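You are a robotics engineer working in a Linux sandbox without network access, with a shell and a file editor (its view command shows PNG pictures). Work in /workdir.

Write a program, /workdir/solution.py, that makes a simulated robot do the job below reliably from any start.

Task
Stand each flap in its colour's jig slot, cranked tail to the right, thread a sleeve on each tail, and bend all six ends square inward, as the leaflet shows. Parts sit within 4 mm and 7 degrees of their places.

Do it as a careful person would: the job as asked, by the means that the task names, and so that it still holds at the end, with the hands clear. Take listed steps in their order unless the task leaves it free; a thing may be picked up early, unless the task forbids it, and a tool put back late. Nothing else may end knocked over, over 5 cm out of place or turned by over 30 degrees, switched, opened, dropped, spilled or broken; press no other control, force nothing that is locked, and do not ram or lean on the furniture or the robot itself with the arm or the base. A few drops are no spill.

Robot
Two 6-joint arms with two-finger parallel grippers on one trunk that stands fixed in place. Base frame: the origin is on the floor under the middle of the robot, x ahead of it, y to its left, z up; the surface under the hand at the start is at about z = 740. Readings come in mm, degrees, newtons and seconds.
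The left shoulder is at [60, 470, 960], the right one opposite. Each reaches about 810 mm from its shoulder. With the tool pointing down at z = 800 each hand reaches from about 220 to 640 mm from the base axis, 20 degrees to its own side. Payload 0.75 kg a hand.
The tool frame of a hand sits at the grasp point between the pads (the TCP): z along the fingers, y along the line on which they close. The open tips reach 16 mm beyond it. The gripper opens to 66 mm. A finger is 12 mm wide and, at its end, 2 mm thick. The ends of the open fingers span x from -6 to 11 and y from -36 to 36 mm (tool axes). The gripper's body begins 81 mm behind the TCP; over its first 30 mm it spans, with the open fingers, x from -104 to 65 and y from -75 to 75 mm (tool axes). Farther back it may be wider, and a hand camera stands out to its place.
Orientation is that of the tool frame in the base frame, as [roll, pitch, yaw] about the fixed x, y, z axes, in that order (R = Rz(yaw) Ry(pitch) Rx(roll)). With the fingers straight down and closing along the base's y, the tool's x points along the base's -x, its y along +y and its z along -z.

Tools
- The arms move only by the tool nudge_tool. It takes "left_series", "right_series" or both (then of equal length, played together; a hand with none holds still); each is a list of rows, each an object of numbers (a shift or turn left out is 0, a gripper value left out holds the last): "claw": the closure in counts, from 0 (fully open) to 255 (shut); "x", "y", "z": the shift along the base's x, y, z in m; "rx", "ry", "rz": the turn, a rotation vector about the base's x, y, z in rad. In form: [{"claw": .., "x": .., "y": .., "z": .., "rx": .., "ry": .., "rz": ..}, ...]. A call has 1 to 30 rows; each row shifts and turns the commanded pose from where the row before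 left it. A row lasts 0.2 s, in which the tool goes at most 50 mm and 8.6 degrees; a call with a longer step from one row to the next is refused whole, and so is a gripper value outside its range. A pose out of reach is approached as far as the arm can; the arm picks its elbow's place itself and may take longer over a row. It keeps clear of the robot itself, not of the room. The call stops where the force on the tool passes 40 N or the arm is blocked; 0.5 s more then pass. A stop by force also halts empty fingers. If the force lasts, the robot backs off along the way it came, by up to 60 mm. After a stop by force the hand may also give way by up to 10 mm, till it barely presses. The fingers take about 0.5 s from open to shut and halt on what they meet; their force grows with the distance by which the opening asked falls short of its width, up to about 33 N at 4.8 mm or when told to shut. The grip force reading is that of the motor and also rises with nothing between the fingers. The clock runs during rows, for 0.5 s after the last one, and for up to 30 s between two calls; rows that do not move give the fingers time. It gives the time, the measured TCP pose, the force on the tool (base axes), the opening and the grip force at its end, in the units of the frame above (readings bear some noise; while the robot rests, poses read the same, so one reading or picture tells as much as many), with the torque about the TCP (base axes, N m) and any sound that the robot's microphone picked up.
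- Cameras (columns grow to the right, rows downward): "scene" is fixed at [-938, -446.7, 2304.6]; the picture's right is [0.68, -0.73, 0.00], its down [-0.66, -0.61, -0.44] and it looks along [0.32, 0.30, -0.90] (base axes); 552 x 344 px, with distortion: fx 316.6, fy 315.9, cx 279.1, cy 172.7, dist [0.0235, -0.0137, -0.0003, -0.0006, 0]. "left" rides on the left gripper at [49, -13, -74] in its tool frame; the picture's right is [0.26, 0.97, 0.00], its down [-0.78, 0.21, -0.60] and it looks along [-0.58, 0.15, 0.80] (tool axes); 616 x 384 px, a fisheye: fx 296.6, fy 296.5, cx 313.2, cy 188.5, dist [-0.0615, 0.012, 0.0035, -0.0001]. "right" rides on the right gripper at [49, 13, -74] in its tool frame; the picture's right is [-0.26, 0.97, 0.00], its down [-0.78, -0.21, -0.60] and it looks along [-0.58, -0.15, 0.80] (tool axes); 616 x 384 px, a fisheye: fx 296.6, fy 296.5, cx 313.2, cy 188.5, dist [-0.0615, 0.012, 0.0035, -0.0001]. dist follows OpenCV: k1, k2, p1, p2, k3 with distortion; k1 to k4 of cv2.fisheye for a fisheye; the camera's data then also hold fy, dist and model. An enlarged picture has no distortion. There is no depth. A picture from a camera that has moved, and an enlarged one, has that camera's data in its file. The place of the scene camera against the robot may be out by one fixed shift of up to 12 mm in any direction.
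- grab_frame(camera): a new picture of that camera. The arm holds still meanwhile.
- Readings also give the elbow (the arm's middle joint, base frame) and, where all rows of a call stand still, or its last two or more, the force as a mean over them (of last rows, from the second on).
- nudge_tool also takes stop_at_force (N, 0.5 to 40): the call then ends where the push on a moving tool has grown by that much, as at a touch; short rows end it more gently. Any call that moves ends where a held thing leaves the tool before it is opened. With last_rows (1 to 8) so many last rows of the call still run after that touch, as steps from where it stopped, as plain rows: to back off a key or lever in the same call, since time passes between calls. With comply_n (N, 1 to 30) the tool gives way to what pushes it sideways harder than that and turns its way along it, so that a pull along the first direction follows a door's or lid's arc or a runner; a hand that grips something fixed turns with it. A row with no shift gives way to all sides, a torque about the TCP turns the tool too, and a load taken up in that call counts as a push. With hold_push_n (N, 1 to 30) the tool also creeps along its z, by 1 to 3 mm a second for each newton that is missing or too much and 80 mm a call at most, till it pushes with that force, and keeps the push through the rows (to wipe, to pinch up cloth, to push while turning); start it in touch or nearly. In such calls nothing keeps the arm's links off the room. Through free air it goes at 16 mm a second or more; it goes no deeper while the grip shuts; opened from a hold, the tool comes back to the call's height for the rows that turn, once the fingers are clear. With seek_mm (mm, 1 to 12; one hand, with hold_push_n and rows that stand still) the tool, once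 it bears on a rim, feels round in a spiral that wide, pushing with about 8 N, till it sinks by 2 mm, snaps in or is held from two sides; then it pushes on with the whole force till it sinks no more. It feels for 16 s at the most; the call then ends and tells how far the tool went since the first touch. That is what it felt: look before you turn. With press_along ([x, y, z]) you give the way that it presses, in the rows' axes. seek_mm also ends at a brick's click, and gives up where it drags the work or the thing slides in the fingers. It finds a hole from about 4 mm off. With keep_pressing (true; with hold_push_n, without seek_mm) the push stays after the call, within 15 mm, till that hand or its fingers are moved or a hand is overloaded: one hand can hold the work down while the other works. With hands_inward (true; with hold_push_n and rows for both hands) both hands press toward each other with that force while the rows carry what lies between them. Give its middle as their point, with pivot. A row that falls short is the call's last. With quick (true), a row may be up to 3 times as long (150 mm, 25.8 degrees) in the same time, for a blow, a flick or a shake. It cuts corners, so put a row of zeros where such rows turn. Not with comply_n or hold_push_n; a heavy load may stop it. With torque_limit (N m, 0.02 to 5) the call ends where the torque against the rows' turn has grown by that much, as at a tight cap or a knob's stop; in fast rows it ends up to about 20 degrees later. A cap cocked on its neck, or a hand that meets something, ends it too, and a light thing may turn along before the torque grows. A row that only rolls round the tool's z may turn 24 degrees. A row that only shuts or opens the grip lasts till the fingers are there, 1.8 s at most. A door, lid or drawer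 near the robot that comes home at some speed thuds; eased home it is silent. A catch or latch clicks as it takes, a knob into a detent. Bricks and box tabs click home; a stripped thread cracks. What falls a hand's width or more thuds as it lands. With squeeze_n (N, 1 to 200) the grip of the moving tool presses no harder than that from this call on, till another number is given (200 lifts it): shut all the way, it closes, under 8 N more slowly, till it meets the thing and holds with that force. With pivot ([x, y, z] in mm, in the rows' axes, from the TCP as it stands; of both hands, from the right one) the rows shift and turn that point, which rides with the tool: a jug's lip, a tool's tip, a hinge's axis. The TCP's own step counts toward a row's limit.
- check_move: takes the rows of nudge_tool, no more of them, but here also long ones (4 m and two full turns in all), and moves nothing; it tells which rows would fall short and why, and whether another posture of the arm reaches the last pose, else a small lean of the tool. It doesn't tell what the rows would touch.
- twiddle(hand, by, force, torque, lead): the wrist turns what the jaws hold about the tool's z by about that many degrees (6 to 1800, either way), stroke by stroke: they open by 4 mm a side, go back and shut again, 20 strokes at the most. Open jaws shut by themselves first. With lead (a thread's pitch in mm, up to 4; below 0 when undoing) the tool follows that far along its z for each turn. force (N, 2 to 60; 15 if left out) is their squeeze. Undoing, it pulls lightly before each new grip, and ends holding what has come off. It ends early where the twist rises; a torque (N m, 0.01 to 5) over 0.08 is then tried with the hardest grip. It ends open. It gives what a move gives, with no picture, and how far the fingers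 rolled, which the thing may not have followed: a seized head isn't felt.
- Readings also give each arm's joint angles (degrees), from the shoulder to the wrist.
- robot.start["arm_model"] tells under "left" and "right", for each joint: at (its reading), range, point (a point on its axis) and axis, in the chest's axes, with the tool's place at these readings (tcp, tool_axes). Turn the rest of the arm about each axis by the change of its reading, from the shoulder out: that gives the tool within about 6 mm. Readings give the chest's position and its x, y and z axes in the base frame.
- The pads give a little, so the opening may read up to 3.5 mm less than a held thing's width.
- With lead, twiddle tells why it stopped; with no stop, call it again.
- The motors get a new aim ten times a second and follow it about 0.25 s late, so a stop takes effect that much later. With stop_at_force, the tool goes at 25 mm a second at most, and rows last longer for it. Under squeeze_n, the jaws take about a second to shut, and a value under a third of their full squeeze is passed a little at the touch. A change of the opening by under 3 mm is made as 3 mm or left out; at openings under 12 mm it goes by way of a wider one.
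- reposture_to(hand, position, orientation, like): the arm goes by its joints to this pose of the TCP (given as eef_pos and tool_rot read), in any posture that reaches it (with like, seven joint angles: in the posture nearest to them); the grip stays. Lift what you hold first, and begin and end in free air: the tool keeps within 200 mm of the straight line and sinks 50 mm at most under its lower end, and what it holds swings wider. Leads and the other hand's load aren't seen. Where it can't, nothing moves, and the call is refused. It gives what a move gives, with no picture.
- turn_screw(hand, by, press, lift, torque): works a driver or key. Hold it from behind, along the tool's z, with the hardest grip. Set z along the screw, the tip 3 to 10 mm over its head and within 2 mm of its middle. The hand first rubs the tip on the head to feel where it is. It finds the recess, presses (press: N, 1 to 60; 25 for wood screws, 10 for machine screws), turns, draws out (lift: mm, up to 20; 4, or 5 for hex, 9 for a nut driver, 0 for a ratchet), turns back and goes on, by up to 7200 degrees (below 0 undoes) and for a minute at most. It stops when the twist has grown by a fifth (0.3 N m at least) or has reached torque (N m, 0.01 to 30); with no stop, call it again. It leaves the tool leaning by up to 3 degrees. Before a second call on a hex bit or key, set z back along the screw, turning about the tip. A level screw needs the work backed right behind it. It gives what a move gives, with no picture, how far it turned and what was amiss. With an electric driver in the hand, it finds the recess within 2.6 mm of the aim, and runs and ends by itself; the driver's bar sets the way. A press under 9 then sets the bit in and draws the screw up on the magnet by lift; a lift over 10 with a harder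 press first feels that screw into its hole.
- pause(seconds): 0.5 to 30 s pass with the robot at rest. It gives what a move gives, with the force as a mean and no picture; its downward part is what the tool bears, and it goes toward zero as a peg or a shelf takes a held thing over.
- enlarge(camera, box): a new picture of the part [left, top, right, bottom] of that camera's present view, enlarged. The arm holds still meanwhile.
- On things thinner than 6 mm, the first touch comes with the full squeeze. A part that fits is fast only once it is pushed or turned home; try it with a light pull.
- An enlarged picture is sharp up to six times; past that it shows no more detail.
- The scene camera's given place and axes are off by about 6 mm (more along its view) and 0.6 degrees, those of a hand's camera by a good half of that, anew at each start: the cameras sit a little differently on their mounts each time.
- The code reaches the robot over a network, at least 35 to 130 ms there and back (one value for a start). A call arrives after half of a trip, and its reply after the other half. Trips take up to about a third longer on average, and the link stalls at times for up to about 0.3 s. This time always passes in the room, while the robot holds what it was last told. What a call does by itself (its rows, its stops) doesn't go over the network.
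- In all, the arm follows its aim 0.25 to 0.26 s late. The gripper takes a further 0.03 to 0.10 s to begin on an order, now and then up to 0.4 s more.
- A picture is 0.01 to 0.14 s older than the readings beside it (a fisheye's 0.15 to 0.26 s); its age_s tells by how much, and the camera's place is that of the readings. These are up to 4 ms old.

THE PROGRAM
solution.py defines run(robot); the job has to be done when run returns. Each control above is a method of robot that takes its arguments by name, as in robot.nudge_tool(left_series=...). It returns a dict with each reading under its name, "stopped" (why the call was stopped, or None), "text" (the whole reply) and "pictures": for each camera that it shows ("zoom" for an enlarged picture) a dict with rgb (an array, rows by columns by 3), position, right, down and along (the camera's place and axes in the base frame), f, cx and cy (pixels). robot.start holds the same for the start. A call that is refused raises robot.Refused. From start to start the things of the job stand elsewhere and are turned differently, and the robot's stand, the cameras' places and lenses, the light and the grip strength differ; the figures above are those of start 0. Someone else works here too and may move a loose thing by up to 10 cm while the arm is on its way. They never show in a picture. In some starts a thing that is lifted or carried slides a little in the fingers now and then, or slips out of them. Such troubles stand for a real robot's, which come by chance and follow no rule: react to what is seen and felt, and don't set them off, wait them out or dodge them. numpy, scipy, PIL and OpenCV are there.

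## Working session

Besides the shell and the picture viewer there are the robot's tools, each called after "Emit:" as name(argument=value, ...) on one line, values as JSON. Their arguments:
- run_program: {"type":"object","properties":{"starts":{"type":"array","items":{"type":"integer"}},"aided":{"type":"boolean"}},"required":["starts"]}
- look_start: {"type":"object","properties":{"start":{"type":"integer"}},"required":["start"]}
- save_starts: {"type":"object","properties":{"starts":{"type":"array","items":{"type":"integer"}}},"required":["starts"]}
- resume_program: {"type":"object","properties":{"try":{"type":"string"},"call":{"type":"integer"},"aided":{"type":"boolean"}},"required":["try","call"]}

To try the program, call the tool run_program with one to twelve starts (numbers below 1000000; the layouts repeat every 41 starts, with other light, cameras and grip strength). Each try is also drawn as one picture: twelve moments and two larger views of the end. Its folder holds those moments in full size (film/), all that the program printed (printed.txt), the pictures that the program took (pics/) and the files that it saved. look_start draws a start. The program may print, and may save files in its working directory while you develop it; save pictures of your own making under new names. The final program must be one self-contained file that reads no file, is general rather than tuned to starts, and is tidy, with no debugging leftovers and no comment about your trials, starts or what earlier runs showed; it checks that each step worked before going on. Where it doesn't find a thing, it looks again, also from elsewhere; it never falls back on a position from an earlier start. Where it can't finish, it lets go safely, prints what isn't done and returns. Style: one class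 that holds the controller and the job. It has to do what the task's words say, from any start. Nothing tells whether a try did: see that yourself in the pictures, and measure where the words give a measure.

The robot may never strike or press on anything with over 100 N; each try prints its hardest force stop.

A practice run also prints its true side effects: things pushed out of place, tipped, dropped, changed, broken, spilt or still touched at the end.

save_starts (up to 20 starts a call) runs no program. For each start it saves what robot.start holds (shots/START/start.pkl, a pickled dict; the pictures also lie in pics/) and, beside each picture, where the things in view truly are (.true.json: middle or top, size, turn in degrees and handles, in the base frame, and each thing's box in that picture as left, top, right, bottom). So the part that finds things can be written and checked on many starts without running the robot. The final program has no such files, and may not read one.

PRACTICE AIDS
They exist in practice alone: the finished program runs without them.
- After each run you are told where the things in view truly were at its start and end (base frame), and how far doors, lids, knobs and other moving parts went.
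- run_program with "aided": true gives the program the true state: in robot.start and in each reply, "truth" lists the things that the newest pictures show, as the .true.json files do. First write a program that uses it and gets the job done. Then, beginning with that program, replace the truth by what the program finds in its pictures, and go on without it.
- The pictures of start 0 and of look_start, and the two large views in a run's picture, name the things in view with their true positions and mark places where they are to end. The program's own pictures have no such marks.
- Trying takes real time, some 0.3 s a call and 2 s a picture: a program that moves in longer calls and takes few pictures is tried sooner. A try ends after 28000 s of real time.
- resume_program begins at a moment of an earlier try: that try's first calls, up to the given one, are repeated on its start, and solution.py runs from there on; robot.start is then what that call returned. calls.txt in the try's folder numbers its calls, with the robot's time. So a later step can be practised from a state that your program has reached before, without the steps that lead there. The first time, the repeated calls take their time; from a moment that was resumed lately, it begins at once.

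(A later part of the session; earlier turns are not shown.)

View /workdir/v.png

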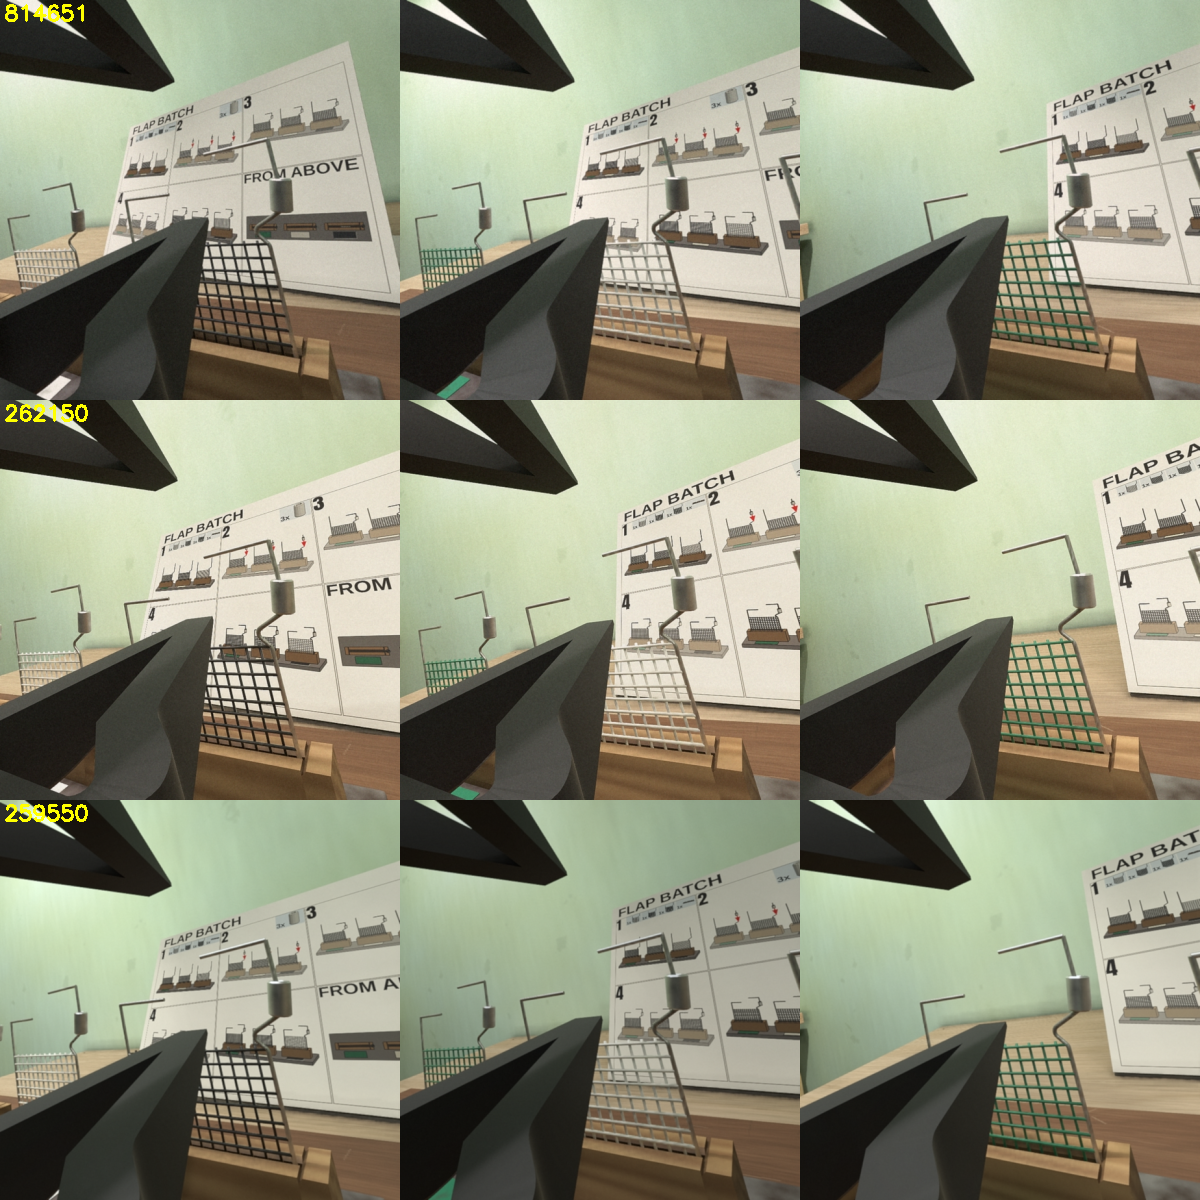

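View /workdir/runs/047_start390853/film.png

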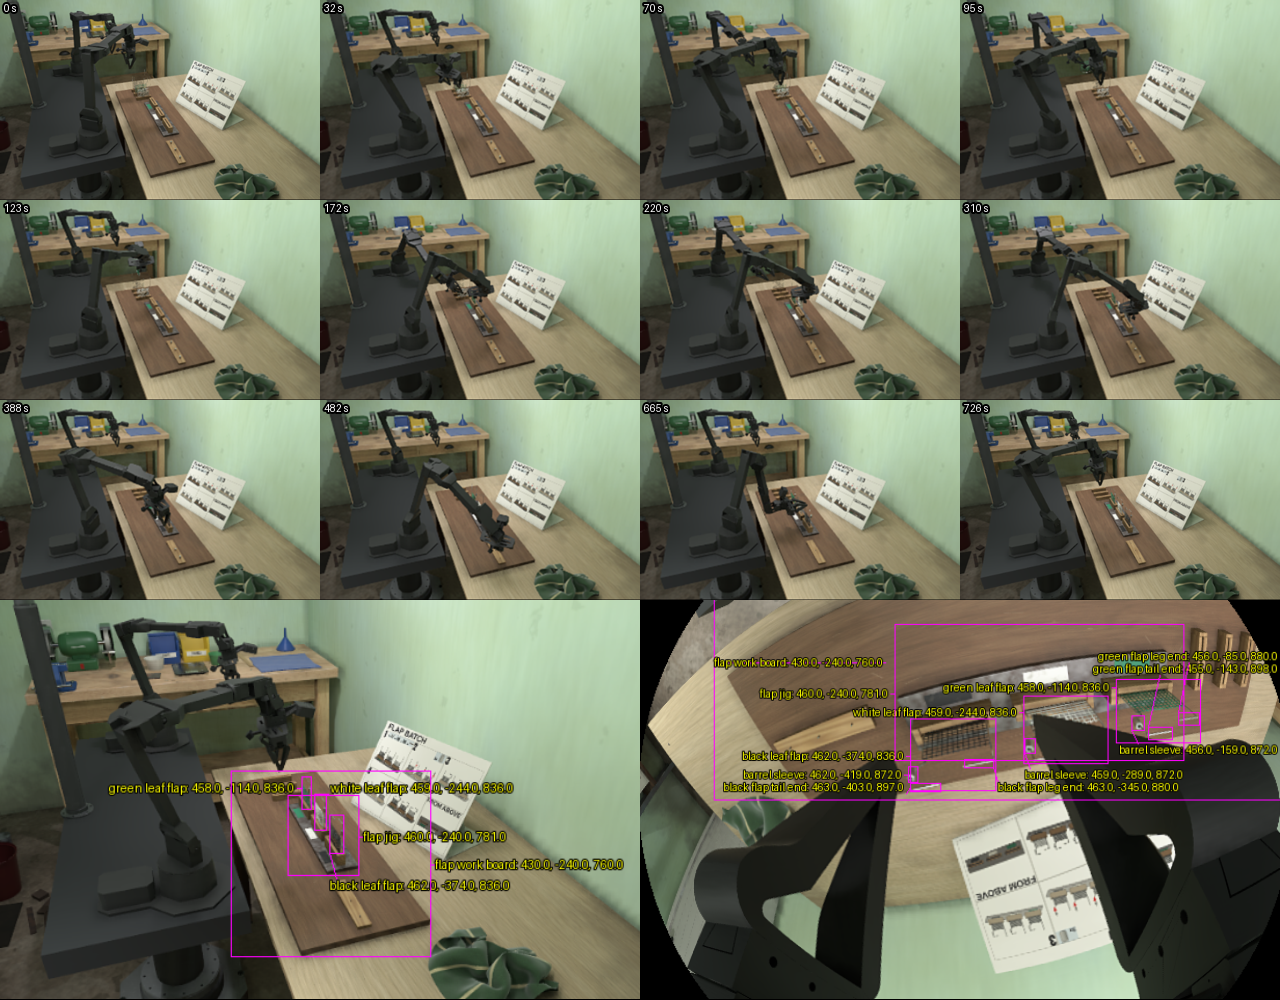

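```bash
cd /workdir && cmp solution.py old/job_j_final047.py && echo "identical to the file of run 047" && python3 -m py_compile solution.py && echo "compiles" && wc -l solution.py && grep -nE "open\(|truth|pickle|imwrite|imread|np\.save|np\.load" solution.py; grep -nE "^(class|def|import|from) " solution.py
```

```text
identical to the file of run 047
compiles
1401 solution.py
4:from the robot and z up. A hand's frame has the tool's axes and its origin between the fingertips.
7:from contextlib import suppress
8:from types import SimpleNamespace
10:import cv2
11:import numpy as np
12:from numpy.linalg import inv, norm
13:from scipy.linalg import block_diag
14:from scipy.optimize import linear_sum_assignment
15:from scipy.spatial.transform import Rotation
22:def frame(p=(0, 0, 0), R=np.eye(3)):
28:def shift(x=0, y=0, z=0):
32:def turn(axes, degrees):
36:def screw(x):
41:def unscrew(T):
45:def carry(T, P):
49:def unit(v):
53:def pointing(place, heading, tilt):
58:def spread(*sigmas):
62:def about(point, cov):
69:def along(pose, cov):
75:def slopes(function, x, steps):
85:def line(a, b, faces=((0, 0, 0), (0, 0, 0)), radius=0.0, step=3.0):
92:def box(low, high, step=3.0):
107:def wire(points, radius, step=2.0):
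113:def ring(radius, height, faces, sides=12, per_side=3):
120:def placed(T, outline):
125:def in_sight(eye, outline, solids):
139:def finger_corners(width, side, back):
145:def finger_outline(width):
156:def pixels(pic, P):
161:def drawn(pic, outline):
169:def sample(image, uv, border=cv2.BORDER_REPLICATE):
175:def unmasked(pic, uv):
179:def tones(rgb):
185:def responses(pic, uv, normal, half, offsets):
200:def match(pic, outline, reach):
215:def on_edges(pic, outline):
221:def peaks(score, count, size):
227:def best_shifts(pic, outline, reach, count):
239:def fit(pic, model, cov, tries=3, draws=0, enough=0.8):
292:def best_of(fits):
296:def likely_poses(pic, camera, outline, poses, xs, ys, slack, count):
351:def end_pose(end, bend):
356:def flap_outline(bends):
360:def flap_void(bends):
367:def upright(pose):
372:def pinched(held):
378:def swung(point, step, most):
384:def sleeve_outline(eye):
394:def ground(point):
404:def stands(sleeve):
408:def resting(sleeve, eye):
415:def on_ground(sleeve, doubt):
420:def fit_flap(pic, flap, solids, cov, bend_cov, guesses):
446:def fit_sleeve(pic, pose, cov):
458:def colour(pic, points):
500:class Trouble(Exception):
504:def need(condition, trouble):
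509:class FlapJob:
1400:def run(robot):
```

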